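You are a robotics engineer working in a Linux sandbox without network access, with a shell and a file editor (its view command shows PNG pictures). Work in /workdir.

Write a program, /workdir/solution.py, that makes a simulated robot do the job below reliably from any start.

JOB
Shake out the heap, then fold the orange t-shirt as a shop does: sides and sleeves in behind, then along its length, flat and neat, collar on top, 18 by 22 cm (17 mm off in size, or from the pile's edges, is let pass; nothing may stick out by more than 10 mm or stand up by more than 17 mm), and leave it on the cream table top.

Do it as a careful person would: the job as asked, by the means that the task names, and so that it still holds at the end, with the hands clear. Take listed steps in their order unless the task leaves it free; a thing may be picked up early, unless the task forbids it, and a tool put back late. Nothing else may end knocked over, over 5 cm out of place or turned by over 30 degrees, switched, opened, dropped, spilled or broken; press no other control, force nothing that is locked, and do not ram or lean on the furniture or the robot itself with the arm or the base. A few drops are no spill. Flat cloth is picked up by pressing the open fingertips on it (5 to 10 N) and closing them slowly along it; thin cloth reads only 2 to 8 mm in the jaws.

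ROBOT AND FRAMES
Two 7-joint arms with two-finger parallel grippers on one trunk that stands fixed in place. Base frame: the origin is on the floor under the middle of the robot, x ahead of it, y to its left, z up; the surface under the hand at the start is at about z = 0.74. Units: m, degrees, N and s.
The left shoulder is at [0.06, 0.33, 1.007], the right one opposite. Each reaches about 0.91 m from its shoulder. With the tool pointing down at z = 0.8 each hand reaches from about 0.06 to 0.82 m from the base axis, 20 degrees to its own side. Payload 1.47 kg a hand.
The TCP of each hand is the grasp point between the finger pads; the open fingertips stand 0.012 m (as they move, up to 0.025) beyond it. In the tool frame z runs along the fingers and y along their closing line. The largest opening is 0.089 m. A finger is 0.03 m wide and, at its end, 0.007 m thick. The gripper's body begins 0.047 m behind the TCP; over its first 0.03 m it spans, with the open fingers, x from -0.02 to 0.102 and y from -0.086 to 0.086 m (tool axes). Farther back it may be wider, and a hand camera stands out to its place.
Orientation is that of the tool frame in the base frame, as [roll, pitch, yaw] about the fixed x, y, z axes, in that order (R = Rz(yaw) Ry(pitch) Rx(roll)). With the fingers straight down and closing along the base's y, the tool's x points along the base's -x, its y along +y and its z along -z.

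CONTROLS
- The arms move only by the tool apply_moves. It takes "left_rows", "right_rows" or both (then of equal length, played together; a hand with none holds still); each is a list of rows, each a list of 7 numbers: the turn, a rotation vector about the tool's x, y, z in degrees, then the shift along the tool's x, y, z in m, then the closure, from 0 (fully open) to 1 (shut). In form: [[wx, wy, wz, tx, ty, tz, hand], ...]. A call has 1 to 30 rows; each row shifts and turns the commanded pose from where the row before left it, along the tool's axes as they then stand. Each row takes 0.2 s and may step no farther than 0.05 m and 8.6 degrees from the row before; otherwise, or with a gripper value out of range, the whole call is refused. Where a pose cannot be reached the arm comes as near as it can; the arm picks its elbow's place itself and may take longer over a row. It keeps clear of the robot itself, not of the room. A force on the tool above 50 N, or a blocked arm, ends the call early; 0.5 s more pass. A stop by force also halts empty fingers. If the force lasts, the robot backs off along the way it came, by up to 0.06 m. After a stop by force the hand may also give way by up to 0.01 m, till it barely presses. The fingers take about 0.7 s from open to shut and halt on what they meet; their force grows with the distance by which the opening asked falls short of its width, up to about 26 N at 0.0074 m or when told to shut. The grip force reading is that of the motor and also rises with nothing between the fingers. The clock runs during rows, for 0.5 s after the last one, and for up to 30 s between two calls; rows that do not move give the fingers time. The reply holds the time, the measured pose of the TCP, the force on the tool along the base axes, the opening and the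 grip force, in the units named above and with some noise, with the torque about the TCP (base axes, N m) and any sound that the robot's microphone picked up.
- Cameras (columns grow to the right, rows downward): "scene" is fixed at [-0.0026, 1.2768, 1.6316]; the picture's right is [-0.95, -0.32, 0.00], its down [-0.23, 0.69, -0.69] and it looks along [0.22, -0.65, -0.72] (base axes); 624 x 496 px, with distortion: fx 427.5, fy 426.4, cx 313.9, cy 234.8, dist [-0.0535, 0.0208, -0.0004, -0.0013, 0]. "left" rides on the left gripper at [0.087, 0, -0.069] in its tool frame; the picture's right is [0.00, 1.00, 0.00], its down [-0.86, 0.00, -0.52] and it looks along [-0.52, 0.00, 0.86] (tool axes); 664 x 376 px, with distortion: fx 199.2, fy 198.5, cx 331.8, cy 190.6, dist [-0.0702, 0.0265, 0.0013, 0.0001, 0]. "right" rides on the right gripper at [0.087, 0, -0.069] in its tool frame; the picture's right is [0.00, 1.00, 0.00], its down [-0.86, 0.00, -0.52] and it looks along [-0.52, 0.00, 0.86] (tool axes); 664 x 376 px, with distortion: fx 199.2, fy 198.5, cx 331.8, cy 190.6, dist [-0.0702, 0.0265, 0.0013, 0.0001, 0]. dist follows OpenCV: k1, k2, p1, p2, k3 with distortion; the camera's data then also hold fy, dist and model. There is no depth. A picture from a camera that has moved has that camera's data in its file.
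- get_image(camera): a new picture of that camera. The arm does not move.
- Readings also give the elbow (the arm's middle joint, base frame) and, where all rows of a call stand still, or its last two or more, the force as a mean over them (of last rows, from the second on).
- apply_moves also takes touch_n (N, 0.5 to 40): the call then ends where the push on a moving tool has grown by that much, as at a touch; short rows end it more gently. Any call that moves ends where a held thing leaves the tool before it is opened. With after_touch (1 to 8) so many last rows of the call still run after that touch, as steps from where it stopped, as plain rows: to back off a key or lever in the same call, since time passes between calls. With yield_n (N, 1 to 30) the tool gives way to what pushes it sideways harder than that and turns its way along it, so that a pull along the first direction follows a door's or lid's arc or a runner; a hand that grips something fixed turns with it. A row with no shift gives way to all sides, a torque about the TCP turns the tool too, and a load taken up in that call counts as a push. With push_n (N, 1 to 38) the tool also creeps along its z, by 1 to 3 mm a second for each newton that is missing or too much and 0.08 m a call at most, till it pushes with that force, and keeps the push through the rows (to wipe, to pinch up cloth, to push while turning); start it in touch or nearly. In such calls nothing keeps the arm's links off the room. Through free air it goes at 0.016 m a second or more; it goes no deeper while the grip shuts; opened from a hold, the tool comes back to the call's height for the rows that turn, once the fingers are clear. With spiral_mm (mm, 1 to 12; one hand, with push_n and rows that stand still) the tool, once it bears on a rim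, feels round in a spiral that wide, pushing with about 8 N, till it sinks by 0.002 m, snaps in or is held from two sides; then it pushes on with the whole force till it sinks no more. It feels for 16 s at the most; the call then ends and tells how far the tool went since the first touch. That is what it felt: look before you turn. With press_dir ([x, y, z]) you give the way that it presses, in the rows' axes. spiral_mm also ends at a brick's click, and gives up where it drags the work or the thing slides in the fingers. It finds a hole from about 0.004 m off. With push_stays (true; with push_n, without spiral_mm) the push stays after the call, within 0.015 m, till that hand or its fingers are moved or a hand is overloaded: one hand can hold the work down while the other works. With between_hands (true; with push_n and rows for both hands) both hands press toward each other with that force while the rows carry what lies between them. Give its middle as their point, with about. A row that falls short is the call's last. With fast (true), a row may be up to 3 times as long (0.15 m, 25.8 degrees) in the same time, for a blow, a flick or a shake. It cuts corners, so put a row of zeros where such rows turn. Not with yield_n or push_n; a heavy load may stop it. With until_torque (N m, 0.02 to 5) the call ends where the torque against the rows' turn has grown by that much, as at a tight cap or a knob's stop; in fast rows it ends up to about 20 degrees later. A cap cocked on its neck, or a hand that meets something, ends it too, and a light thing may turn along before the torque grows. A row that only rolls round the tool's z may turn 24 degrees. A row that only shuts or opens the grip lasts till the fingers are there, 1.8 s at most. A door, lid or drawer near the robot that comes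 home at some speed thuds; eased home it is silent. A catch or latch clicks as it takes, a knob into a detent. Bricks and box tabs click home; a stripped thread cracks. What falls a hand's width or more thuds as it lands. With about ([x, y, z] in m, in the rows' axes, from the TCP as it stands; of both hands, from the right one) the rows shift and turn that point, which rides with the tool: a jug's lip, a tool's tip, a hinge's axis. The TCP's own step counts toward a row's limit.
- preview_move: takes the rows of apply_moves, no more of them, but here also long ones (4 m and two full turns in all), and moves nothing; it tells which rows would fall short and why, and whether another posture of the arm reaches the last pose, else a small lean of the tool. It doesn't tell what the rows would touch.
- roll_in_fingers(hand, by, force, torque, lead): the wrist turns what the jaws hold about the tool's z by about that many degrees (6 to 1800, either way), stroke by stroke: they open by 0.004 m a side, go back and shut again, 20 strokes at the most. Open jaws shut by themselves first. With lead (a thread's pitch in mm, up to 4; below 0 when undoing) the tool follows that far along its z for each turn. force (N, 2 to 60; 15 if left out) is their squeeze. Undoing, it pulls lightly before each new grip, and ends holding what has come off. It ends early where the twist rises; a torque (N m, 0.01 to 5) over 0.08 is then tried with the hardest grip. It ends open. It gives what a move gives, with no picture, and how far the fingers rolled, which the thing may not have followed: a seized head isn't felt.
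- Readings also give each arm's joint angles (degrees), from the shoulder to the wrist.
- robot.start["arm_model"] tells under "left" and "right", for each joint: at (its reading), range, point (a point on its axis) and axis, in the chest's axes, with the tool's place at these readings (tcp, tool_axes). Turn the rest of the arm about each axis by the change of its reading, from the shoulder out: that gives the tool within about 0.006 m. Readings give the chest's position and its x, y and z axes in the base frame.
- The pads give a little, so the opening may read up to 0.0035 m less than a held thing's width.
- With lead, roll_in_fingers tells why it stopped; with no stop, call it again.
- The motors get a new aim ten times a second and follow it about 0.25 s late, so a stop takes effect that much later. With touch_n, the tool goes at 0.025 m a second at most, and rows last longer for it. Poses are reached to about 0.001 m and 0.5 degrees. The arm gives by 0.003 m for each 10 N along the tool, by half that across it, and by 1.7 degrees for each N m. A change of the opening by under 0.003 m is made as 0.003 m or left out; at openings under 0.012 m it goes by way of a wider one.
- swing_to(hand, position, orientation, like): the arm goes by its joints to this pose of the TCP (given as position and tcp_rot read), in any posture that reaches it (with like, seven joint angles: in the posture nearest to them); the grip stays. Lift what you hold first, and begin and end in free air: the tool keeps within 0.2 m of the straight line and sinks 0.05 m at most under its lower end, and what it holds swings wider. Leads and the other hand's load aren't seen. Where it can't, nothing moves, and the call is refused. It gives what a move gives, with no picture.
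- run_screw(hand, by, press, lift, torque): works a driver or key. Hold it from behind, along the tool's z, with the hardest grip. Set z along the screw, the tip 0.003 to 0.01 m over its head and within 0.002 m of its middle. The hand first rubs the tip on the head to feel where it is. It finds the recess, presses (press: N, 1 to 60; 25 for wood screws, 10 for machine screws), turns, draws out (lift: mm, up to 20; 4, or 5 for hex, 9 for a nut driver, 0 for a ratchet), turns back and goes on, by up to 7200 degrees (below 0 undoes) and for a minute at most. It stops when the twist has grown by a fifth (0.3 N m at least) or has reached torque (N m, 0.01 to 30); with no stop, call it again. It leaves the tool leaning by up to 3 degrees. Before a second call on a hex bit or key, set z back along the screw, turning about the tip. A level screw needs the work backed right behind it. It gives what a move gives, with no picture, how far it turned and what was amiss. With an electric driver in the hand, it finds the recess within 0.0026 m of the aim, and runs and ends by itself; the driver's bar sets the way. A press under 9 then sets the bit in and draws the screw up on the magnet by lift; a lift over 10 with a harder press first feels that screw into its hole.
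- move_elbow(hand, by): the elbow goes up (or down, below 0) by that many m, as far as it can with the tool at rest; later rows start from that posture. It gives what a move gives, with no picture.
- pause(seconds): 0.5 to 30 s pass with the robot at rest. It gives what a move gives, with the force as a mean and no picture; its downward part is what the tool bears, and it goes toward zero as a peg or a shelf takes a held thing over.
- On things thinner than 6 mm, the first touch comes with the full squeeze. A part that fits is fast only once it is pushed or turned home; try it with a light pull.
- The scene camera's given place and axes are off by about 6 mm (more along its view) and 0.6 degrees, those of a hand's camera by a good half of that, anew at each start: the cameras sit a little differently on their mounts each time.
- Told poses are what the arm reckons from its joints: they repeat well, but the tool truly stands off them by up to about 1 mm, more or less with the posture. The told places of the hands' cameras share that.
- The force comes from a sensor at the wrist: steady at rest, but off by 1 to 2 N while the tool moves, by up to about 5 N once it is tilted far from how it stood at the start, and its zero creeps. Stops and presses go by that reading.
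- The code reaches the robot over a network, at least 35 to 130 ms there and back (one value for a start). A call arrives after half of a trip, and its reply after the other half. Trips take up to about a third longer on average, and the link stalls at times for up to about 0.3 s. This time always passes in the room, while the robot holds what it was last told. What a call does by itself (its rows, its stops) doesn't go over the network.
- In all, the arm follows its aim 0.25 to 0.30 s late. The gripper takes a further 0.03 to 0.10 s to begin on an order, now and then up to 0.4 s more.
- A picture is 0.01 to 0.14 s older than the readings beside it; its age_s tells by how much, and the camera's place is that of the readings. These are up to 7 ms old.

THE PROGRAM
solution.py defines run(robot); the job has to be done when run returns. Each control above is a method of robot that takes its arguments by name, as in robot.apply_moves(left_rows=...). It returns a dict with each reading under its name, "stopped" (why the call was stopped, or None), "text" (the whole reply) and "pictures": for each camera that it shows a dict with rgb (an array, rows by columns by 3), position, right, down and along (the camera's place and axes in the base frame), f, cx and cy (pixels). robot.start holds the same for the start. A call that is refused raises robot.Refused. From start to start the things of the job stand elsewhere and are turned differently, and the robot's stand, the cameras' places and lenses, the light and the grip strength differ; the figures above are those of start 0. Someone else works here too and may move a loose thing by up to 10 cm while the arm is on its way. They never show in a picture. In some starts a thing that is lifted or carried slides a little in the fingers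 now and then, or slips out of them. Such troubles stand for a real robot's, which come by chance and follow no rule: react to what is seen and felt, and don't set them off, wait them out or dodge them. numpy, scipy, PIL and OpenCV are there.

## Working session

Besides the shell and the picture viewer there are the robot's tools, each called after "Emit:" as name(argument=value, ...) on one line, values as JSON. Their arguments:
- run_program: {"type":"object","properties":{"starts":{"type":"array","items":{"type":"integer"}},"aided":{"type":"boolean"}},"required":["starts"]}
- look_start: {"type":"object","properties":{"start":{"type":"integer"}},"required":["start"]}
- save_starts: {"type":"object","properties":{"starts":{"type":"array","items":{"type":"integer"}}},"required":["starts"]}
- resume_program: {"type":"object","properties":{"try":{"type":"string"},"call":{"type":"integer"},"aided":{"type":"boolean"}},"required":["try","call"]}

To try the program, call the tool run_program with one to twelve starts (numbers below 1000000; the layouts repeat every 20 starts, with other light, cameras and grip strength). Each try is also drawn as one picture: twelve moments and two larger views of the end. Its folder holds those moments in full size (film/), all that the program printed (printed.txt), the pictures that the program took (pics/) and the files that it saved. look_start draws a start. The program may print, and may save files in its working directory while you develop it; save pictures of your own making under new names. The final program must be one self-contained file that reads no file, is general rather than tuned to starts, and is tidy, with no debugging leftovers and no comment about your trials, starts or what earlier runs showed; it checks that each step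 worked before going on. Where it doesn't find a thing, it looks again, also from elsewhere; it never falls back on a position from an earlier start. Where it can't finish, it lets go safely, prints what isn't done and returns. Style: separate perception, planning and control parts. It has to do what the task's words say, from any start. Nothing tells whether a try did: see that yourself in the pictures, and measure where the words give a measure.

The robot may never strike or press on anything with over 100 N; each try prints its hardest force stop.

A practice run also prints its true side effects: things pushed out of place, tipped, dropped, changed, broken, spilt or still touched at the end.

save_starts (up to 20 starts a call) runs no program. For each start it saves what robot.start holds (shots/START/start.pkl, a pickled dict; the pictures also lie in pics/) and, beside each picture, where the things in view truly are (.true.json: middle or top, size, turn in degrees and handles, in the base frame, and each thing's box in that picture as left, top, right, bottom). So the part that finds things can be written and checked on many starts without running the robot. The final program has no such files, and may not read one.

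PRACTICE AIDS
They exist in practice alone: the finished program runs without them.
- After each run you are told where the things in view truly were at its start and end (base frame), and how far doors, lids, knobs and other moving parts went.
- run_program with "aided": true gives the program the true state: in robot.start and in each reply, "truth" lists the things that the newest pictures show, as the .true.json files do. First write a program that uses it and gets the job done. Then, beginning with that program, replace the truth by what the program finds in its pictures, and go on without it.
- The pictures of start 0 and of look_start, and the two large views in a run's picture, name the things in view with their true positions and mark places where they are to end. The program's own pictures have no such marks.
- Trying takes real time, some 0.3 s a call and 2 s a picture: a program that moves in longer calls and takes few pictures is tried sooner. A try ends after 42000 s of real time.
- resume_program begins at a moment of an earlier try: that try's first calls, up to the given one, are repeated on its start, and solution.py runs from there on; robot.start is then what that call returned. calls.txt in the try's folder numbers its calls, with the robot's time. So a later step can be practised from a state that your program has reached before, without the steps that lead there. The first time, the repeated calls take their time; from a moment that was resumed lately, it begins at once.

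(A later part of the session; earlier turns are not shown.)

```bash
cd /workdir && ls && wc -l src/* dev/* && cat src/1_geometry.py src/2_*.py
```

```text
__pycache__
dev
pics
runs
shots
solution.py
src
start0
tmp
tools
   135 src/1_geometry.py
   200 src/2_perception.py
   299 src/3_planning.py
   383 src/4_control.py
   118 src/5_job.py
   133 dev/act.py
   115 dev/act_v1.py
   187 dev/base.py
   189 dev/base_v1.py
    30 dev/exp10.py
    58 dev/exp2.py
    35 dev/exp3.py
    97 dev/exp4.py
    26 dev/exp5.py
    29 dev/exp6.py
    39 dev/exp7.py
    36 dev/exp8.py
    15 dev/exp9.py
    68 dev/fit.py
    91 dev/lib0.py
     9 dev/main.py
    30 dev/replay.py
    75 dev/see.py
    75 dev/see_v1.py
    49 dev/spy.py
  2521 total
"""Shakes out a heaped t-shirt, lays it flat on its face and folds it as a shop does.

The parts, in order: geometry, perception, planning, control, and the job that joins them.
Lengths are in metres, angles in degrees, heights above the table top.
"""
from contextlib import suppress
from dataclasses import dataclass, replace

import cv2
import numpy as np
from scipy import ndimage, optimize
from scipy.spatial.transform import Rotation

# ---------------------------------------------------------------------------------------------
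# Geometry
# ---------------------------------------------------------------------------------------------

HANDS = ("left", "right")
BASE = {"left": np.array([0.06, 0.33, 1.007]), "right": np.array([0.06, -0.33, 1.007])}
TABLE_Z = 0.74
OPEN = 0.089
FINGERTIP = 0.0243

# Points on the flat shirt's outline, as (along from the hem, across from the middle line).
HEM, ARMPIT, CUFF, SLEEVE, SHOULDER, NECK, NAPE = HALF = np.array(
    [(0.0, 0.160), (0.262, 0.160), (0.246, 0.205), (0.328, 0.249), (0.394, 0.136), (0.433, 0.053), (0.421, 0.028)])
PRINT = np.array([0.283, 0.0])
PILE_LENGTH, PILE_WIDTH = 0.22, 0.18
FOLDED_HALF = np.array([(0.0, PILE_WIDTH / 2), (0.415, PILE_WIDTH / 2), NECK, NAPE])

# The outline after no, one, two and three folds.
SHAPES = [np.vstack([far * [1, -1], near[::-1]]) for far, near in
          ((HALF, HALF), (HALF, FOLDED_HALF), (FOLDED_HALF, FOLDED_HALF))]
SHAPES.append(np.array([(0, -1), (1, -1), (1, 1), (0, 1)]) * [PILE_LENGTH, PILE_WIDTH / 2])
PATTERN = SHAPES[0]


class Mishap(Exception):
    """A step did not go as planned."""


def unit(degrees):
    return np.array([np.cos(np.radians(degrees)), np.sin(np.radians(degrees))])


def heading(v):
    return float(np.degrees(np.arctan2(v[1], v[0])))


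def length(v):
    return float(np.linalg.norm(v))


def direction(v):
    return np.asarray(v, float) / max(length(v), 1e-9)


def nearest_turn(angle, to, period=360):
    """The angle, changed by whole periods so that it comes nearest to another."""
    return to + (angle - to + period / 2) % period - period / 2


def resampled(points, spacing, closed=True):
    points = np.vstack([points, points[:1]]) if closed else np.asarray(points)
    run = np.r_[0, np.cumsum(np.linalg.norm(np.diff(points, axis=0), axis=1))]
    marks = np.linspace(0, run[-1], max(int(run[-1] / spacing), 8), endpoint=not closed)
    return np.column_stack([np.interp(marks, run, points[:, k]) for k in (0, 1)])


@dataclass(frozen=True)
class Frame:
    """Where the shirt lies: the middle of its hem, and the heading from there to the collar."""
    origin: np.ndarray
    angle: float

    @property
    def axes(self):
        return np.array([unit(self.angle), unit(self.angle + 90)])

    def place(self, points):
        return self.origin + np.asarray(points) @ self.axes

    def local(self, points):
        return (np.asarray(points) - self.origin) @ self.axes.T


@dataclass(frozen=True)
class Pose:
    """A hand's aim: the place and height of its shut fingertips, the heading of its camera's side, the way
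    in which the fingers point off the vertical (a level vector as long as the angle), and its opening."""
    xy: np.ndarray
    z: float
    facing: float
    lean: np.ndarray
    width: float

    @property
    def rotation(self):
        tilt = Rotation.from_rotvec([self.lean[1], -self.lean[0], 0], degrees=True)
        return tilt * Rotation.from_euler("xz", [180, self.facing], degrees=True)

    @property
    def position(self):
        return np.array([*self.xy, TABLE_Z + self.z]) - self.rotation.apply([0, 0, FINGERTIP])

    def toward(self, other, t):
        return Pose(*(np.add(np.multiply(a, 1 - t), np.multiply(b, t))
                      for a, b in zip(vars(self).values(), vars(other).values())))


def fingertip_rise(width):
    """How much higher the fingertips stand at this opening than when shut."""
    return FINGERTIP + 0.030 - np.sqrt(0.055 ** 2 - (width / 2 - 0.009) ** 2)


def bearing(hand, xy):
    return heading(np.asarray(xy) - BASE[hand][:2])


def radius(hand, xy):
    return length(np.asarray(xy) - BASE[hand][:2])


def in_reach(hand, pose):
    along = pose.rotation.apply([0, 0, 1])
    wrist = pose.position - 0.247 * along - BASE[hand]
    return np.hypot(wrist @ along, length(np.cross(wrist, along)) - 0.076) < 0.628


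def leaned_to_reach(hand, pose):
    outward = unit(bearing(hand, pose.xy))
    leaned = (replace(pose, lean=pose.lean + extra * outward) for extra in range(0, 90, 3))
    return next((trial for trial in leaned if in_reach(hand, trial)), pose)


# ---------------------------------------------------------------------------------------------
# Perception
# ---------------------------------------------------------------------------------------------

CELL = 0.002
CORNER = np.array([0.14, -0.3])
CELLS = (420, 720)
GRID = CORNER + CELL * np.moveaxis(np.indices(CELLS), 0, -1)


def sample(field, xy):
    return ndimage.map_coordinates(field, np.moveaxis((np.asarray(xy) - CORNER) / CELL, -1, 0),
                                   order=1, mode="nearest")


def project(picture, xy, height):
    """Pixel columns and rows of points at a height over the table; -1 for those far outside the view."""
    axes = np.array([picture[k] for k in ("right", "down", "along")], np.float32)
    points = np.dstack([xy, np.full(xy.shape[:2], TABLE_Z + height)]) - picture["position"]
    x, y, depth = np.moveaxis(points.astype(np.float32) @ axes.T, -1, 0)
    x, y = (np.clip(c / np.maximum(depth, 1e-3), -3, 3) for c in (x, y))
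    k1, k2, p1, p2, k3 = picture.get("dist", np.zeros(5))
    r2 = x * x + y * y
    radial = 1 + r2 * (k1 + r2 * (k2 + r2 * k3))
    u = picture["cx"] + picture["f"] * (x * radial + 2 * p1 * x * y + p2 * (r2 + 2 * x * x))
    v = picture["cy"] + picture.get("fy", picture["f"]) * (y * radial + p1 * (r2 + 2 * y * y) + 2 * p2 * x * y)
    ahead = (depth > 0.02) & (r2 < 6)
    return np.where(ahead, u, -1).astype(np.float32), np.where(ahead, v, -1).astype(np.float32)


def from_above(picture, height):
    """The picture laid onto the grid, and which cells its camera sees past the fingers."""
    rgb = np.asarray(picture["rgb"], np.float32)
    u, v = project(picture, GRID, height)
    seen = (u > 1) & (v > 1) & (u < rgb.shape[1] - 2) & (v < rgb.shape[0] - 2)
    if "opening" in picture:
        side, low = np.abs(u - picture["cx"]) / picture["f"], (v - picture["cy"]) / picture["f"]
        between, beside = 4.2 * picture["opening"] - 0.09, 5.3 * picture["opening"] + 0.25
        seen &= (low < 0.08) | ((side < between) & (low < 0.55)) | ((side > beside) & (low < 0.36))
    return cv2.remap(rgb, u, v, cv2.INTER_LINEAR), seen


def largest(mask):
    labels, count = ndimage.label(mask)
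    return labels == 1 + np.argmax(np.bincount(labels.ravel())[1:]) if count else mask


def signed_distance(mask):
    """Distance from the mask's outline, below zero inside."""
    if not mask.any():
        return np.ones(CELLS)
    return CELL * np.where(mask, 0.5 - ndimage.distance_transform_edt(mask),
                           ndimage.distance_transform_edt(~mask) - 0.5)


class View:
    """What some pictures show of the table, as maps on the grid."""

    def __init__(self, pictures, height=0.003):
        shares, votes = np.zeros((3, *CELLS)), np.zeros(CELLS)
        for picture in pictures:
            rgb, seen = from_above(picture, height)
            red, green, blue = np.moveaxis(rgb, -1, 0)
            light = np.percentile(red[seen], 75) if seen.any() else 1.0
            orange = (red - green > 0.17 * (red + green + 10)) & (red > 0.3 * light)
            weight = np.minimum(ndimage.distance_transform_edt(seen), 10)
            for share, kind in zip(shares, (orange, red < 0.45 * light, blue > 1.25 * red + 10)):
                share += weight * ndimage.gaussian_filter(1.0 * kind, 1.5)
            votes += weight
        self.orange, dark, blue = (ndimage.binary_opening(share > votes / 2) for share in shares)
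        self.pictures, self.seen, self.confirmed = pictures, votes > 0, False
        self.cloth = ndimage.binary_fill_holes(largest(self.orange))
        self.area = self.cloth.sum() * CELL ** 2
        self.distance = signed_distance(self.cloth)
        self.to_tub = signed_distance(blue)
        self.to_border = signed_distance((dark | blue) & (self.distance > 0.006))

    @property
    def found(self):
        return self.area > 0.008

    @property
    def whole(self):
        return self.found and self.seen[ndimage.binary_dilation(self.cloth, iterations=2)].all()

    @property
    def centre(self):
        return GRID[self.cloth].mean(0)

    @property
    def outline(self):
        contours = cv2.findContours(self.cloth.astype(np.uint8), cv2.RETR_EXTERNAL, cv2.CHAIN_APPROX_NONE)[0]
        return CORNER + CELL * max(contours, key=len)[:, 0, ::-1]

    @property
    def shows_print(self):
        """Whether the pale print on the shirt's front is in sight."""
        return (self.cloth & ~self.orange).sum() * CELL ** 2 > 0.0003

    def tips(self, reach=0.05):
        """Points where the outline sticks out, the most slender first, each with the way into the cloth."""
        rim, cells = self.outline, GRID[self.cloth][::3]
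        near = np.linalg.norm(rim[:, None] - cells, axis=2) < reach
        cover = ndimage.gaussian_filter1d(near.sum(1) * 3 * CELL ** 2 / (np.pi * reach ** 2), 2, mode="wrap")
        peaks = np.flatnonzero((cover == ndimage.minimum_filter1d(cover, 25, mode="wrap")) & (cover < 0.47))
        return [(rim[k], direction(cells[near[k]].mean(0) - rim[k])) for k in peaks[np.argsort(cover[peaks])]]

    def corner(self, near, outward, reach=0.04):
        """The point of the cloth around a place that lies farthest in a direction."""
        rim = self.outline
        gaps = np.linalg.norm(rim - near, axis=1)
        rim = rim[gaps <= max(reach, gaps.min())]
        return rim[np.argmax(rim @ outward)]

    def edge(self, near, outward, reach=0.04):
        """Where a line through a place leaves the cloth."""
        line = near + np.outer(np.arange(-reach, reach, 0.0005), outward)
        inside = np.flatnonzero(sample(self.distance, line) < 0)
        return line[inside[-1]] if len(inside) else np.asarray(near)

    def miss(self, frame, points):
        """How far a line through these points of the shirt keeps from the cloth's outline, at the worst."""
        return float(np.abs(sample(self.distance, frame.place(resampled(points, 0.005, closed=False)))).max())

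    def excess(self, frame, shape):
        """How far the cloth's outline keeps from a shape's, at the worst."""
        model = frame.place(resampled(shape, 0.003))
        return float(np.linalg.norm(self.outline[::2, None] - model, axis=2).min(1).max())

    def agrees_with(self, other, around, reach=0.04):
        """Whether both views show the cloth alike around a place."""
        disc = (np.linalg.norm(GRID - around, axis=2) < reach) & self.seen & other.seen
        return (self.orange != other.orange)[disc].sum() * CELL ** 2 < 0.2 * np.pi * reach ** 2


def refit(view, points, frame):
    """The frame near a given one that puts these points of the shirt on the cloth's outline."""
    fit = optimize.least_squares(lambda p: sample(view.distance, Frame(p[:2], np.degrees(p[2])).place(points)),
                                 [*frame.origin, np.radians(frame.angle)], loss="arctan", f_scale=0.008, max_nfev=30).x
    return Frame(fit[:2], float(np.degrees(fit[2])))


def fit_shape(view, shape, near_angle=None):
    """The frame in which the most of a shape's outline runs along the cloth's, and the share that does."""
    points = resampled(shape, 0.01)
    model, rim = points @ [1, 1j], resampled(view.outline, 0.01) @ [1, 1j]

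    def chord(z, span):
        return np.exp(1j * np.angle(np.roll(z, -span) - np.roll(z, span)))

    def misses(turn, shift, offset=0):
        z = np.multiply.outer(turn, model + offset) + np.asarray(shift)[..., None]
        return sample(view.distance, np.stack([z.real, z.imag], -1))

    def share(turn, shift, slack):
        miss = misses(turn, shift)
        cloth_inside = np.clip((miss - misses(turn, shift, 0.008j * chord(model, 1))) / 0.008, 0, 1)
        return (cloth_inside * np.exp(-(miss / slack) ** 2) - 0.5 * np.clip(-miss / 0.03 - 0.3, 0, 1)).mean(-1)

    turns = chord(rim, 4)[:, None] / chord(model, 4)[::3]
    turns, shifts = turns.ravel(), (rim[:, None] - turns * model[::3]).ravel()
    shares = share(turns, shifts, 0.012)
    if near_angle is not None:
        shares[np.cos(np.angle(turns) - np.radians(near_angle)) < 0.8] = -1
    frames = [refit(view, points, Frame(np.array([shifts[k].real, shifts[k].imag]), np.angle(turns[k], deg=True)))
              for k in np.argsort(-shares)[:20]]
    shares = [share(unit(f.angle) @ [1, 1j], f.origin @ [1, 1j], 0.008) for f in frames]
    return frames[int(np.argmax(shares))], float(max(shares))


def wrinkling(view, frame):
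    """The contrast of the shading on the body of the shirt, which is low where it lies smooth."""
    along, across = np.moveaxis(frame.local(GRID), -1, 0)
    body, contrasts = (along > 0.03) & (along < 0.37) & (np.abs(across) < 0.115), []
    for picture in view.pictures:
        rgb, seen = from_above(picture, 0.003)
        cloth = 1.0 * (seen & view.orange & (view.distance < -0.004))
        fine, coarse = (ndimage.gaussian_filter(cloth * np.log(rgb[..., 0] + 10), blur)
                        / np.maximum(ndimage.gaussian_filter(cloth, blur), 1e-3) for blur in (2.5, 7))
        contrasts.append(np.percentile(np.abs(fine - coarse)[body], 97))
    return float(np.mean(contrasts))


def measure_pile(view):
    """The folded shirt's width and length, how far anything sticks out beyond its four edges,
    and, by the place of the print, how far the collar lies short of its edge."""
    rim = view.outline
    centre, _, angle = cv2.minAreaRect(rim.astype(np.float32))
    frame = Frame(np.array(centre), angle)
    reaches = []
    for outward in (*frame.axes, *-frame.axes):
        places = frame.origin + np.outer(np.linspace(-0.07, 0.07, 15), [-outward[1], outward[0]])
        edge = [(view.edge(place, outward, 0.25) - place) @ outward for place in places]
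        reaches.append((((rim - frame.origin) @ outward).max(), np.percentile(edge, 70)))
    farthest, usual = np.transpose(reaches)
    middle = frame.local(GRID[view.cloth & ~view.orange].mean(0))
    short = (farthest - np.r_[middle, -middle]).max() - (NECK[0] - PRINT[0])
    return *sorted(farthest[:2] + farthest[2:]), (farthest - usual).max(), short
```

```bash
cd /workdir && cat src/3_planning.py
```

```text
# ---------------------------------------------------------------------------------------------
# Planning
# ---------------------------------------------------------------------------------------------

# Where both arms reach what they need: for the side folds, and for the fold along the length.
SIDE_FOLD_PLACE = Frame(np.array([0.388, 0.12]), 75.0)
LENGTH_FOLD_PLACE = Frame(np.array([0.312, -0.097]), 75.0)
REACH = {"left": (0.2, 0.76), "right": (0.22, 0.765)}

# The hand's body seen from above, as the centres of discs: (toward the camera, along the closing line).
HAND_DISCS = np.array([(0, -0.06), (0, -0.03), (0, 0), (0, 0.03), (0, 0.06), (0.04, 0), (0.075, -0.02), (0.075, 0.02)])
DISC_RADIUS = 0.038

HEM_LINE = np.array([(0, -0.1), (0, 0.1)])
COLLAR_LINE = np.vstack([FOLDED_HALF[1:] * [1, -1], FOLDED_HALF[:0:-1]])
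SEAM_LINE = np.array([HEM + [0.05, 0], ARMPIT - [0.03, 0]])
SLEEVE_LINE = np.array([(CUFF + SLEEVE) / 2, SLEEVE, (SLEEVE + SHOULDER) / 2])
SHOULDER_LINE = np.array([(SLEEVE + 3 * SHOULDER) / 4, SHOULDER, (SHOULDER + NECK) / 2])
CREASE_LINE = np.array([(0.02, PILE_WIDTH / 2), (0.39, PILE_WIDTH / 2)])


@dataclass(frozen=True)
class Grip:
    """A place on the cloth's edge, the way from it into the cloth, how much is taken, and the hand's attitude."""
    edge: np.ndarray
    inward: np.ndarray
    bite: float = 0.03
    facing: float = 0.0
    lean: tuple = (0, 0)

    @property
    def point(self):
        return self.edge + self.bite * self.inward


@dataclass(frozen=True)
class Laying:
    """Where the hands end, the way in which the cloth trails from them, and how far it hangs from each."""
    ends: dict
    way: np.ndarray
    depths: dict

    def turn_from(self, points):
        line = heading(self.ends["left"] - self.ends["right"])
        return nearest_turn(line - heading(points["left"] - points["right"]), 0)


@dataclass(frozen=True)
class SideLay:
    """How to take the shirt by the hem and the sleeve or shoulder of one side, shake it, and lay it into a frame."""
    grips: dict
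    shakes: list
    laying: Laying
    goal: Frame
    by_sleeve: bool


def tub_clearance(view, grip):
    return sample(view.to_tub, Frame(grip.edge, grip.facing).place(HAND_DISCS)).min() - DISC_RADIUS


def can_take(view, hand, grip):
    low, high = REACH[hand]
    return (low < radius(hand, grip.point) < high and sample(view.to_border, [grip.point])[0] > 0.008
            and tub_clearance(view, grip) > 0)


def arms_apart(points):
    """Whether each hand keeps away from under the other arm."""
    return all(np.linalg.norm(np.linspace(BASE[other][:2], points[other], 30) - points[hand], axis=1).min() > 0.17
               for hand, other in (HANDS, HANDS[::-1]))


def can_take_both(view, grips):
    return (all(can_take(view, hand, grip) for hand, grip in grips.items())
            and arms_apart({hand: grip.point for hand, grip in grips.items()}))


def faced(view, hand, grip, end=None, turn=0.0):
    """The grip with its camera on the side that spares the wrist's travel and clears the tub."""
    start, finish = bearing(hand, grip.point), bearing(hand, grip.point if end is None else end)

    def strain(option):
        travel = max(abs(option.facing - start), abs(option.facing + turn - finish))
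        return travel + 1000 * (travel > 165) + 200 * (tub_clearance(view, option) < 0.01)

    return min((replace(grip, facing=nearest_turn(heading(grip.inward) + side, start)) for side in (90, -90)), key=strain)


def faced_for(view, grips, laying):
    """Both grips, faced for a laying; or None if they cannot be taken or turned that far."""
    turn = laying.turn_from({hand: grip.point for hand, grip in grips.items()})
    grips = {hand: faced(view, hand, grip, laying.ends[hand], turn) for hand, grip in grips.items()}
    return grips if abs(turn) < 110 and can_take_both(view, grips) else None


def tip_grip(view, near):
    """A grip on the tip of the outline at this place, if there is one."""
    tips = [tip for tip in view.tips() if length(tip[0] - near) < 0.06]
    return Grip(*min(tips, key=lambda tip: length(tip[0] - near)), bite=0.028) if tips else None


def side_grips(view, frame, side):
    """The hem corner and the sleeve tip of one side, both taken across the shirt."""
    along, outward, facing = frame.axes[0], side * frame.axes[1], nearest_turn(frame.angle, 0)
    hem = view.corner(frame.place(HEM * [1, side]), direction(outward - along))
    sleeve = view.corner(frame.place(SLEEVE * [1, side]), direction(outward + 0.6 * along))
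    return dict(left=Grip(view.edge(sleeve - 0.005 * along, outward), -outward, facing=facing),
                right=Grip(view.edge(hem + 0.014 * along, outward), -outward, facing=facing))


def free_place(view):
    """The place for the side folds, shifted as little as keeps the shirt and the hands off the tub and the table's edge."""
    rim = resampled(PATTERN, 0.015)

    def cost(offset):
        frame = Frame(SIDE_FOLD_PLACE.origin + offset[:2], SIDE_FOLD_PLACE.angle + offset[2])
        far_grips = [Grip(frame.place(tip * [1, -1]), frame.axes[1], facing=frame.angle) for tip in (HEM, SLEEVE)]
        tight = max(0, 0.02 - sample(view.to_border, frame.place(rim)).min())
        tight += max(0, 0.015 - min(tub_clearance(view, grip) for grip in far_grips))
        return 10 * tight + length(offset[:2]) + 0.004 * abs(offset[2]), frame

    offsets = np.mgrid[-0.02:0.021:0.01, -0.02:0.081:0.01, -4:9:2].reshape(3, -1).T
    return min(map(cost, offsets), key=lambda option: option[0])[1]


def side_laying(goal, held, trail):
    """The laying of a shirt that is held at these points of the pattern and hangs toward a heading on it."""
    return Laying({hand: goal.place(held[hand]) for hand in HANDS}, unit(trail) @ goal.axes,
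                  {hand: ((PATTERN - held[hand]) @ unit(trail)).max() for hand in HANDS})


def plan_lay_of_side(view, frame, side, goal):
    """Takes a side by its sleeve if the rest lies open, else by its shoulder, and shakes the rest loose; or None."""
    mirror = np.array([1, side])
    frame = refit(view, resampled(HALF[:-1] * mirror, 0.01, closed=False), frame)
    hem = tip_grip(view, frame.place(HEM * mirror))
    if hem is None or view.miss(frame, SEAM_LINE * mirror) > 0.028:
        return None
    is_open = view.miss(frame, HEM_LINE) < 0.04
    by_sleeve = (view.miss(frame, SLEEVE_LINE * mirror) < 0.022 and view.miss(frame, COLLAR_LINE) < 0.035
                 and (is_open or P["direct"]))
    if by_sleeve:
        grips, span, trails = side_grips(view, frame, side), 0.325, [-80] if is_open else P["direct"]
        grips = dict(left=replace(grips["left"], bite=0.035), right=grips["right"] if is_open else hem)
    elif view.miss(frame, SHOULDER_LINE * mirror) < 0.018:
        inward = (unit(-150) * mirror) @ frame.axes
        shoulder = Grip(view.edge(frame.place(SHOULDER * mirror), -inward), inward, 0.028)
        grips, span, trails = dict(left=shoulder, right=hem), 0.35, P["trails"]
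    else:
        return None
    held = {hand: frame.local(grip.point) * mirror for hand, grip in grips.items()}
    line = held["left"] - held["right"]
    spare = (max(span - length(line), 0) + P["extra"]) / 2 * direction(line)
    held = dict(left=held["left"] + spare, right=held["right"] - spare)
    *shakes, laying = (side_laying(goal, held, trail) for trail in trails)
    grips = faced_for(view, grips, laying)
    return grips and SideLay(grips, shakes, laying, goal, by_sleeve)


def plan_side_lay(view, frame):
    """The lay that brings a known side next to the robot, face down if it can be had; or None."""
    goal, options = free_place(view), []
    for side in (1, -1):
        plan = plan_lay_of_side(view, frame, side, goal)
        if plan:
            face_down = (side < 0) == view.shows_print
            options.append((2 * plan.by_sleeve + (face_down == plan.by_sleeve), plan))
    return max(options, key=lambda option: option[0])[1] if options else None


def spread_laying(span):
    """A laying for cloth held by any two tips."""
    right = np.array([0.26, 0.05])
    return Laying(dict(left=right + [0, span], right=right), unit(0), dict(left=0.36, right=0.36))


def plan_diagonal(view, frame):
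    """Grips on a hem corner and the opposite sleeve, for a shirt whose shoulders lie tucked over; or None."""
    body = [HEM_LINE, SEAM_LINE, SEAM_LINE * [1, -1]]
    if max(view.miss(frame, line) for line in body) > 0.02 or view.miss(frame, COLLAR_LINE) < 0.05:
        return None
    for side in (1, -1):
        grips = dict(left=tip_grip(view, frame.place(SLEEVE * [1, -side])), right=tip_grip(view, frame.place(HEM * [1, side])))
        grips = all(grips.values()) and faced_for(view, grips, spread_laying(0.46))
        if grips:
            return grips
    return None


def plan_first_grip(view, frame, tries):
    """The left hand's grip on a sleeve, or else on the most slender tip; after fruitless tries, on another one."""
    grips = [Grip(*tip, bite=0.028) for tip in view.tips()]
    grips += [Grip(point, direction(view.centre - point), 0.04) for point in resampled(view.outline, 0.08)]
    if frame is not None:
        sleeves = [frame.place(SLEEVE * [1, side]) for side in (1, -1) if view.miss(frame, SLEEVE_LINE * [1, side]) < 0.03]
        grips = [grip for grip in (tip_grip(view, sleeve) for sleeve in sleeves) if grip] + grips
    grips = [grip for grip in (faced(view, "left", grip) for grip in grips) if can_take(view, "left", grip)]
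    if not grips:
        raise Mishap("no edge of the shirt is within reach")
    return grips[tries // 2 % len(grips)]


def plan_second_grip(view, first):
    """The right hand's grip on the far end of the cloth that trails from the left."""
    grips = [faced(view, "right", Grip(*tip, bite=0.028)) for tip in view.tips()] if view.found else []
    grips = [grip for grip in grips if length(grip.edge - first) > 0.25 and can_take(view, "right", grip)]
    if not grips:
        raise Mishap("the shirt's free end is not within reach")
    return max(grips, key=lambda grip: length(grip.edge - first))


def lies_as(view, frame, folds, slack):
    """Whether the cloth lies neatly as it should after so many folds; `slack` widens the limits."""
    limits = [(HEM_LINE * [1, 0.8], 0.011 + 0.004 * folds), (COLLAR_LINE, 0.012 + 0.005 * folds)]
    for side, is_open in ((1, folds < 1), (-1, folds < 2)):
        lines = ([(SEAM_LINE, 0.013), (SLEEVE_LINE, 0.02), (SHOULDER_LINE, 0.013)] if is_open else [(CREASE_LINE, 0.017)])
        limits += [(line * [1, side], limit + 0.003 * folds * is_open) for line, limit in lines]
    if folds == 0:
        limits += [(np.array([HEM - [0, 0.03], HEM - [0, 0.008]]) * [1, side], 0.012) for side in (1, -1)]
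    return (all(view.miss(frame, line) < slack * limit for line, limit in limits)
            and view.excess(frame, SHAPES[folds]) < slack * 0.025
            and (folds > 0 or wrinkling(view, frame) < slack * 0.029))


def can_fold_sides(view, frame, sides):
    return (abs(nearest_turn(frame.angle - SIDE_FOLD_PLACE.angle, 0)) < 25
            and all(can_take_both(view, side_grips(view, frame, side)) for side in sides))


def plan_side_fold(view, frame, side):
    """Grips on one side, and their places and heights once it is folded in; the second fold follows the first."""
    grips, targets = side_grips(view, frame, side), {}
    for hand, grip in grips.items():
        along, across = frame.local(grip.point)
        crease = PILE_WIDTH / 2 + dict(left=0.005, right=0.002)[hand]
        if side < 0:
            first = view.edge(frame.place([max(along, 0.03), PILE_WIDTH / 2]), frame.axes[1])
            crease += PILE_WIDTH / 2 - frame.local(first)[1]
        targets[hand] = frame.place([along, 2 * side * crease - across])
    return grips, targets, dict(left=0.009 if side > 0 else 0.014, right=0.011)


def shoulder_grips(view, frame):
    """Both corners of the strip's collar end; the wrists lean apart to make room for the left camera."""
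    along, across = frame.axes
    return {hand: Grip(view.edge(frame.place([0.425, 0.069 * side]), along, 0.02), -along, 0.04,
                       nearest_turn(frame.angle - 90, 0), -8 * side * across) for hand, side in zip(HANDS, (1, -1))}


def can_fold_length(frame):
    return (radius("right", frame.place([0.41, -0.07])) < 0.755 and radius("left", frame.place([0.41, 0.07])) > 0.24
            and abs(nearest_turn(frame.angle - LENGTH_FOLD_PLACE.angle, 0)) < 10
            and length(frame.origin - LENGTH_FOLD_PLACE.origin) < 0.05)


def room_wanted(view, frame):
    """How far the strip has to be drawn toward its collar, so that the pile lies well on the table."""
    shifts = np.arange(0, 0.1, 0.005)
    room = [sample(view.to_border, frame.place([(shift, -PILE_WIDTH / 2), (shift, 0)])).min() for shift in shifts]
    return next((shift for shift, free in zip(shifts, room) if free > 0.025), shifts[-1])


def plan_length_fold(view, frame, grips):
    """The grips' places, in the shirt's frame, that bring the collar's points onto the hem."""
    hem = np.median([frame.local(view.edge(frame.place([0, v]), -frame.axes[0]))[0] for v in np.linspace(-0.07, 0.07, 7)])
    collar = np.mean([frame.local(view.corner(frame.place(NECK * [1, side]), frame.axes[0], 0.02))[0] for side in (1, -1)])
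    return {hand: frame.local(grip.point) * [-1, 1] + [hem + collar - P["over"], 0] for hand, grip in grips.items()}


def follow_hem(before, frame, view, expected):
    """The shirt's frame once its hem, as seen before, has slid to about where it is expected."""
    points = frame.local(before.outline[::2])
    points = points[points[:, 0] < 0.09]
    if not view.found:
        return expected
    start = Frame(view.edge(expected.origin, -expected.axes[0], 0.06), expected.angle)
    points = points[sample(1.0 * view.seen, start.place(points)) > 0.99]
    found = refit(view, points, start) if len(points) > 20 else expected
    NOTE("hem", expected, found, np.round(expected.local(found.origin), 4))
    moved = 0.007 < length(found.origin - expected.origin) < 0.06 and abs(found.angle - expected.angle) < 10
    return found if moved else expected


def flaw_of_pile(view):
    """What is wrong with the folded shirt, or None."""
    if not view.shows_print:
        return "the shirt's front is not on top"
    width, long, out, short = measure_pile(view)
    NOTE("pile", *np.round([width, long, out, short], 3))
    if short > 0.017:
        return f"the collar lies {1000 * short:.0f} mm short of the pile's edge"
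    if max(abs(width - PILE_WIDTH), abs(long - PILE_LENGTH)) > 0.019:
        return f"the folded shirt measures {100 * width:.1f} by {100 * long:.1f} cm"
    if out > 0.014:
        return f"a part of the folded shirt sticks out by {1000 * out:.0f} mm"
    return None
```

```bash
cd /workdir && cat src/4_*.py
```

```text
# ---------------------------------------------------------------------------------------------
# Control
# ---------------------------------------------------------------------------------------------

GAPE = 0.05
UPRIGHT = (0, 0)
PARK = dict(left=dict(xy=(0.35, 0.72), z=0.3, facing=60, lean=UPRIGHT, width=OPEN),
            right=dict(xy=(0.3, -0.25), z=0.3, facing=30, lean=UPRIGHT, width=OPEN))


class Moved(Mishap):
    """The shirt no longer lies where it was seen."""


class Motion:
    """A chain of straight legs for one or both hands, played in as few calls as possible."""

    def __init__(self, arms, fast):
        self.arms, self.fast = arms, fast
        self.paths = {hand: [arms.aim[hand]] for hand in HANDS}
        self.moving = set()

    def to(self, step=0.045, rows=1, **changes):
        """Adds a leg. A hand's change holds fields of its Pose, a shift `by` or a `turn`."""
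        scale, goals = 2.8 if self.fast else 1.0, {}
        for hand in HANDS:
            start = goal = self.paths[hand][-1]
            if hand in changes:
                change = {name: np.asarray(value, float) for name, value in changes[hand].items()}
                shift, turn = change.pop("by", np.zeros(3)), change.pop("turn", 0)
                goal = replace(start, **change)
                goal = replace(goal, xy=goal.xy + shift[:2], z=goal.z + shift[2], facing=goal.facing + turn)
                goal = leaned_to_reach(hand, goal)
                self.moving.add(hand)
            angle = np.hypot(goal.facing - start.facing, length(goal.lean - start.lean))
            rows = max(rows, length(goal.position - start.position) / (step * scale), angle / (7.4 * scale))
            goals[hand] = goal
        rows = int(np.ceil(rows - 1e-6))
        for hand, goal in goals.items():
            start = self.paths[hand][-1]
            self.paths[hand] += [start.toward(goal, k / rows) for k in range(1, rows + 1)]
        return self

    def all(self, hands, step=0.045, rows=1, **change):
        return self.to(step, rows, **{hand: change for hand in hands})

    def dwell(self, hands):
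        """Gives the fingers a moment."""
        return self.all(hands, turn=0.7).all(hands, turn=-0.7)

    def attempt(self, **options):
        """Plays the legs and returns whether every hand came to their end."""
        paths = {hand: self.paths[hand][1:] for hand in HANDS if hand in self.moving}
        return self.arms.play(paths, dict(options, fast=True) if self.fast else options)

    def run(self, **options):
        if not self.attempt(**options):
            raise Mishap(self.arms.reading["stopped"] or "a hand fell short of its aim")


class Arms:
    """The robot, with each hand's last aim."""

    def __init__(self, robot):
        self.robot, self.reading = robot, robot.start
        self.aim = {hand: self.measured(hand, OPEN if self.opening(hand) > 0.02 else 0.0) for hand in HANDS}

    @property
    def elapsed(self):
        return self.reading["clock"] - self.robot.start["clock"]

    def opening(self, hand):
        return self.reading[hand + "_width"]

    def holds(self, hand):
        return self.aim[hand].width < 0.001 and self.opening(hand) > 0.0008

    def measured(self, hand, width):
        position = np.array(self.reading[hand + "_position"], float)
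        rotation = Rotation.from_euler("xyz", self.reading[hand + "_tcp_rot"], degrees=True)
        along = rotation.apply([0, 0, 1])
        lean = direction(along[:2]) * np.degrees(np.arccos(np.clip(-along[2], -1, 1)))
        upright = Rotation.from_rotvec([-lean[1], lean[0], 0], degrees=True) * rotation
        facing = nearest_turn(heading(upright.apply([1, 0, 0])), bearing(hand, position[:2]))
        tip = position + FINGERTIP * along
        return Pose(tip[:2], tip[2] - TABLE_Z, facing, lean, width)

    def motion(self, fast=False):
        return Motion(self, fast)

    def rows(self, hand, path):
        rows, here = [], self.measured(hand, 0.0)
        for pose in path:
            back = here.rotation.inv()
            rows.append([float(v) for v in (*(back * pose.rotation).as_rotvec(degrees=True),
                                            *back.apply(pose.position - here.position),
                                            np.clip(1 - pose.width / OPEN, 0, 1))])
            here = pose
        return rows

    def play(self, paths, options):
        for first in range(0, len(next(iter(paths.values()))), 30):
            parts = {hand: path[first:first + 30] for hand, path in paths.items()}
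            rows = {hand + "_rows": self.rows(hand, part) for hand, part in parts.items()}
            try:
                self.reading = self.robot.apply_moves(**rows, **options)
            except self.robot.Refused as refusal:
                self.aim = {hand: self.measured(hand, self.aim[hand].width) for hand in HANDS}
                raise Mishap(f"a move was refused: {refusal}")
            if not all([self.follow(hand, part) for hand, part in parts.items()]) or self.reading["stopped"]:
                return False
        return True

    def follow(self, hand, path):
        """Sets the hand's aim to where it came along a path, and returns whether that is the path's end."""
        here = self.measured(hand, 0.0)

        def gap(pose):
            return length(pose.position - here.position) + (pose.rotation.inv() * here.rotation).magnitude() / 10

        arrived = gap(path[-1]) < 0.02
        reached = path[-1] if arrived else min([self.aim[hand], *path], key=gap)
        self.aim[hand] = reached if gap(reached) < 0.004 else replace(
            here, facing=nearest_turn(here.facing, reached.facing), width=reached.width)
        return arrived

    def elbow_strays(self, hand):
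        elbow = np.array(self.reading[hand + "_elbow"][:2]) - BASE[hand][:2]
        return abs(elbow @ unit(bearing(hand, self.aim[hand].xy) + 90)) > 0.09

    def raise_elbow(self, hand):
        """Swings the elbow up over the line from the shoulder to the hand, if it can be done."""
        if self.aim[hand].z < 0.17:
            self.motion(fast=True).to(**{hand: dict(z=0.18)}).attempt()
        pose, side = self.aim[hand], 1 if hand == "right" else -1
        toward, far = bearing(hand, pose.xy), radius(hand, pose.xy)
        posture = [side * toward, 170 * far - 65, 0, 210 - 170 * far - 100 * pose.z, 0, 40 + 140 * pose.z,
                   side * (toward - pose.facing)]
        with suppress(self.robot.Refused):
            self.reading = self.robot.swing_to(hand=hand, position=pose.position.tolist(), like=[*map(float, posture)],
                                               orientation=pose.rotation.as_euler("xyz", degrees=True).tolist())
            self.follow(hand, [pose])

    def travel(self, **aims):
        """Takes empty hands through free air with their elbows up, and returns whether they arrived."""
        arrived = False
        for _ in range(2):
            strays = [hand for hand in aims if self.elbow_strays(hand)]
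            if arrived and not strays:
                break
            for hand in strays:
                self.raise_elbow(hand)
            arrived = self.motion(fast=True).to(**aims).attempt()
        return arrived

    def picture(self, camera):
        picture = dict(self.robot.get_image(camera=camera)["pictures"][camera])
        if camera in HANDS:
            picture["opening"] = self.opening(camera)
        return picture


def park(arms, hand):
    if length(arms.aim[hand].xy - PARK[hand]["xy"]) > 0.02:
        arms.travel(**{hand: PARK[hand]})


def look(arms, hand, centre, facing, height):
    """A picture from above a place, or from as near to it as the hand gets."""
    reach = np.clip(radius(hand, centre), 0.3, 0.66)
    xy = BASE[hand][:2] + reach * unit(bearing(hand, centre)) - 0.02 * unit(facing)
    arms.travel(**{hand: dict(xy=xy, z=height - 0.11, facing=facing, lean=10 * unit(facing), width=OPEN)})
    return arms.picture(hand)


def survey(arms, centre, height):
    """Two pictures from opposite sides, in which the errors of the camera's mount cancel."""
    park(arms, "right")
    facings = (90, -90) if arms.aim["left"].facing > 0 else (-90, 90)
    return [look(arms, "left", centre, facing, height) for facing in facings]


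def check_hold(arms, hands):
    empty = [hand for hand in hands if not arms.holds(hand)]
    if empty:
        raise Mishap(f"the {empty[0]} hand holds no cloth")


def over(grip, z):
    return dict(xy=grip.point - GAPE / 2 * grip.inward, z=z, facing=grip.facing, lean=grip.lean, width=GAPE)


def approach(arms, grips, view):
    """Brings the open hands over their grips, looks whether all is as it was, and lowers them onto the cloth."""
    aims = {hand: over(grip, 0.12) for hand, grip in grips.items()}
    if not (arms.travel(**aims) or all([arms.travel(**{hand: aim}) for hand, aim in aims.items()])):
        raise Mishap("a hand did not reach the shirt")
    clearance = np.inf
    for hand, grip in grips.items():
        close = View([arms.picture(hand)])
        if not (view.confirmed or close.agrees_with(view, grip.edge)):
            raise Moved("the shirt has moved")
        clearance = min(clearance, tub_clearance(view, grip), tub_clearance(close, grip))
    if clearance < 0.03:
        arms.motion().all(grips, z=0.085).run()
        arms.motion().all(grips, z=0.015).run(touch_n=12)
    arms.motion().all(grips, z=0.003).run()


def pinch(arms, grips, view):
    """Presses the open fingertips down across the edge and sweeps the outer one in to the inner one."""
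    approach(arms, grips, view)
    for again in (False, True, True):
        if again:
            grips = {hand: replace(grip, bite=grip.bite + 0.006) for hand, grip in grips.items()}
            motion = arms.motion().all(grips, by=(0, 0, 0.03)).to(rows=3, **{h: over(g, 0.04) for h, g in grips.items()})
            motion.dwell(grips).all(grips, z=0.003).run()
        closing = {hand: dict(xy=grip.point, width=0) for hand, grip in grips.items()}
        arms.motion().all(grips, rows=2).to(rows=4, **closing).dwell(grips).run(push_n=7)
        grips = {hand: grip for hand, grip in grips.items() if not arms.holds(hand)}
        if not grips:
            return
    check_hold(arms, grips)


def release(arms, ways, sweep=0.025):
    """Opens each hand away from the cloth, so that the inner finger strokes the pinched edge flat."""
    def moved(far, up, **change):
        return {hand: dict(by=(*(far * way), up), **change) for hand, way in ways.items()}

    motion = arms.motion().to(rows=2, **moved(0.018, 0, width=0.04)).dwell(ways)
    if not motion.to(rows=2, **moved(sweep, 0.004)).all(ways, by=(0, 0, 0.09)).attempt():
        arms.motion().all(ways, rows=2, width=0.04).all(ways, z=0.1).run()


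def let_go(arms):
    """Puts down whatever the hands still hold, over the free part of the table, and lifts them clear."""
    for hand, spot in (("right", (0.40, 0.10)), ("left", (0.42, 0.42))):
        motion = arms.motion()
        if arms.holds(hand) and arms.aim[hand].z > 0.16:
            motion.to(**{hand: dict(xy=spot, lean=UPRIGHT)}).to(**{hand: dict(z=0.04, lean=UPRIGHT)})
        if arms.aim[hand].width < 0.02:
            motion.to(rows=2, **{hand: dict(width=GAPE)}).dwell([hand])
        motion.to(**{hand: dict(z=max(motion.paths[hand][-1].z, 0.15))}).attempt()


def shake(arms, hands, way, times=2):
    motion = arms.motion(fast=True)
    for stroke in (0.12, -0.12) * times:
        motion.all(hands, by=(*(stroke * way), 0)).all(hands)
    motion.run()
    check_hold(arms, hands)


def hang(laying, ahead, above, laid=0.0, **change):
    """The hands' aims when so much of the hanging cloth has been laid."""
    hanging = {hand: max(laying.depths[hand] - laid, 0) for hand in HANDS}
    return {hand: dict(xy=laying.ends[hand] + (hanging[hand] + ahead) * laying.way, z=hanging[hand] + above,
                       lean=UPRIGHT, **change) for hand in HANDS}


def lift(arms, laying):
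    turn = laying.turn_from({hand: arms.aim[hand].xy for hand in HANDS})
    arms.motion().all(HANDS, by=(0, 0, P["rise"])).to(**hang(laying, -0.14, 0.05, turn=turn)).run()
    check_hold(arms, HANDS)


def lay(arms, laying):
    """Sets the hanging cloth's lower edge down and draws the rest flat toward the robot."""
    motion = arms.motion().to(**hang(laying, P["ahead"], 0.05))
    for laid in (0.06, *sorted(laying.depths.values())):
        motion.to(**hang(laying, 0.025, 0.015, laid))
    motion.to(rows=2, **hang(laying, 0, 0.008, laid=1)).run()
    middle = (laying.ends["left"] + laying.ends["right"]) / 2 + 0.15 * laying.way
    closing = {hand: unit(arms.aim[hand].facing + 90) for hand in HANDS}
    release(arms, {hand: way * np.sign(way @ (laying.ends[hand] - middle)) for hand, way in closing.items()})


def lay_by_side(arms, view, plan):
    pinch(arms, plan.grips, view)
    lift(arms, (plan.shakes + [plan.laying])[0])
    for count, laying in enumerate(plan.shakes):
        if count:
            arms.motion().to(**hang(laying, -0.14, 0.05)).run()
        shake(arms, HANDS, laying.way, 2 // len(plan.shakes))
    lay(arms, plan.laying)


def spread(arms):
    """Lifts the cloth by the two tips held, draws it taut, shakes it and lays it out."""
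    span = length(arms.aim["left"].xy - arms.aim["right"].xy) - 0.01
    lift(arms, spread_laying(span))
    arms.motion().to(left=dict(by=(0, max(0.51 - span, 0.005), 0))).attempt(touch_n=2.0)
    laying = spread_laying(length(arms.aim["left"].xy - arms.aim["right"].xy) - 0.008)
    arms.motion().to(**hang(laying, -0.14, 0.05)).run()
    shake(arms, HANDS, laying.way)
    lay(arms, laying)


def shake_out(arms, view, grip):
    """Shakes the shirt out by one tip, trails it over the table, and spreads it by that tip and the farthest."""
    pinch(arms, dict(left=grip), view)
    arms.motion().to(left=dict(z=0.24)).to(left=dict(xy=(0.42, 0.2), z=0.54, facing=0, lean=UPRIGHT)).run()
    shake(arms, ["left"], unit(0))
    arms.motion().to(left=dict(xy=(0.40, 0.08))).to(left=dict(xy=(0.40, 0.60), z=0.036, lean=UPRIGHT)
                                                    ).to(rows=2, left=dict(xy=(0.40, 0.64), z=0.021)).run()
    check_hold(arms, ["left"])
    trailing = View([look(arms, "right", (0.40, 0.22), -10, 0.42)])
    trailing.confirmed = True
    pinch(arms, dict(right=plan_second_grip(trailing, arms.aim["left"].xy)), trailing)
    spread(arms)


def carry(arms, waypoints, way_back):
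    """Takes both hands along waypoints. If one loses the cloth, the other puts it back where it lay."""
    motion = arms.motion()
    for waypoint in waypoints:
        motion.to(**waypoint)
    if motion.attempt() and all(map(arms.holds, HANDS)):
        return
    holding = [hand for hand in HANDS if arms.holds(hand)]
    if holding:
        motion = arms.motion().all(HANDS, by=(0, 0, 0.03))
        motion.to(**{hand: dict(xy=grip.point, z=0.012 if hand in holding else 0.06, lean=grip.lean)
                     for hand, grip in way_back.items()}).run()
        release(arms, {hand: -grip.inward for hand, grip in way_back.items()})
    raise Mishap("the cloth slipped during a fold")


def fold_side(arms, view, grips, targets, heights):
    pinch(arms, grips, view)
    arc = [{hand: dict(xy=grip.point + (1 - np.cos(t)) / 2 * (targets[hand] - grip.point), lean=UPRIGHT,
                       z=heights[hand] * min(1, 2 * t / np.pi) + 0.4 * np.sin(t) * length(targets[hand] - grip.point))
            for hand, grip in grips.items()} for t in np.linspace(0, np.pi, 11)[1:]]
    carry(arms, arc[:6], grips)
    carry(arms, arc[6:], grips)
    release(arms, {hand: grip.inward for hand, grip in grips.items()}, sweep=0.015)


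def slide(arms, frame, goal, at):
    """Presses the right hand's fingertips on the folded shirt and draws it over the table into another frame."""
    turn = nearest_turn(goal.angle - frame.angle, 0)
    if not arms.travel(right=dict(xy=frame.place([at, 0]), z=0.1, facing=nearest_turn(frame.angle, 45),
                                  lean=UPRIGHT, width=OPEN)):
        raise Mishap("the right hand did not reach the shirt")
    arms.motion().to(right=dict(z=0.006 - fingertip_rise(OPEN))).run()
    arms.motion().to(rows=3, right={}).to(step=0.02, right=dict(xy=goal.place([at, 0]), turn=turn)).run(push_n=4)
    arms.motion().to(right=dict(z=0.1)).run()


def smooth_collar(arms, frame, targets):
    """Lets go, sets the shut fingers behind the pinched edge, and strokes it flat by opening them."""
    way = -frame.axes[0]
    motion = arms.motion().all(HANDS, rows=2, by=(*(0.008 * way), 0.003), width=0.03).dwell(HANDS).all(HANDS, by=(0, 0, 0.05))
    motion.to(rows=2, **{hand: dict(xy=frame.place(targets[hand] + [0.032, 0]), width=0) for hand in HANDS})
    motion.all(HANDS, z=P["smooth"])
    for width in np.linspace(0.014, 0.084, 6):
        motion.all(HANDS, by=(*(0.007 * way), 0), z=P["smooth"] - fingertip_rise(width), width=width)
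    motion.dwell(HANDS).all(HANDS, by=(0, 0, 0.09)).run()


def fold_length(arms, view, frame):
    """Lays the strip's collar end over onto the hem, first drawing it back from the table's end if need be."""
    grips = shoulder_grips(view, frame)
    targets, back = plan_length_fold(view, frame, grips), room_wanted(view, frame)
    NOTE("back", back)
    pinch(arms, grips, view)
    drawn = Frame(frame.place([back, 0]), frame.angle)
    starts = {hand: frame.local(grip.point) for hand, grip in grips.items()}

    def waypoint(frame, share, z):
        return {hand: dict(xy=frame.place(starts[hand] + share * (targets[hand] - starts[hand])), z=z,
                           lean=grip.lean + 250 * back * max(1 - 2 * share, 0) * frame.axes[0])
                for hand, grip in grips.items()}

    way_back = {hand: replace(grip, edge=grip.edge + back * frame.axes[0]) for hand, grip in grips.items()}
    carry(arms, [waypoint(drawn, share, z) for share, z in P["arc1"]], way_back)
    frame = follow_hem(view, frame, View([arms.picture(hand) for hand in HANDS], 0.006), drawn)
    carry(arms, [waypoint(frame, share, z) for share, z in P["arc2"]], way_back)
    smooth_collar(arms, frame, targets)
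    return frame
```

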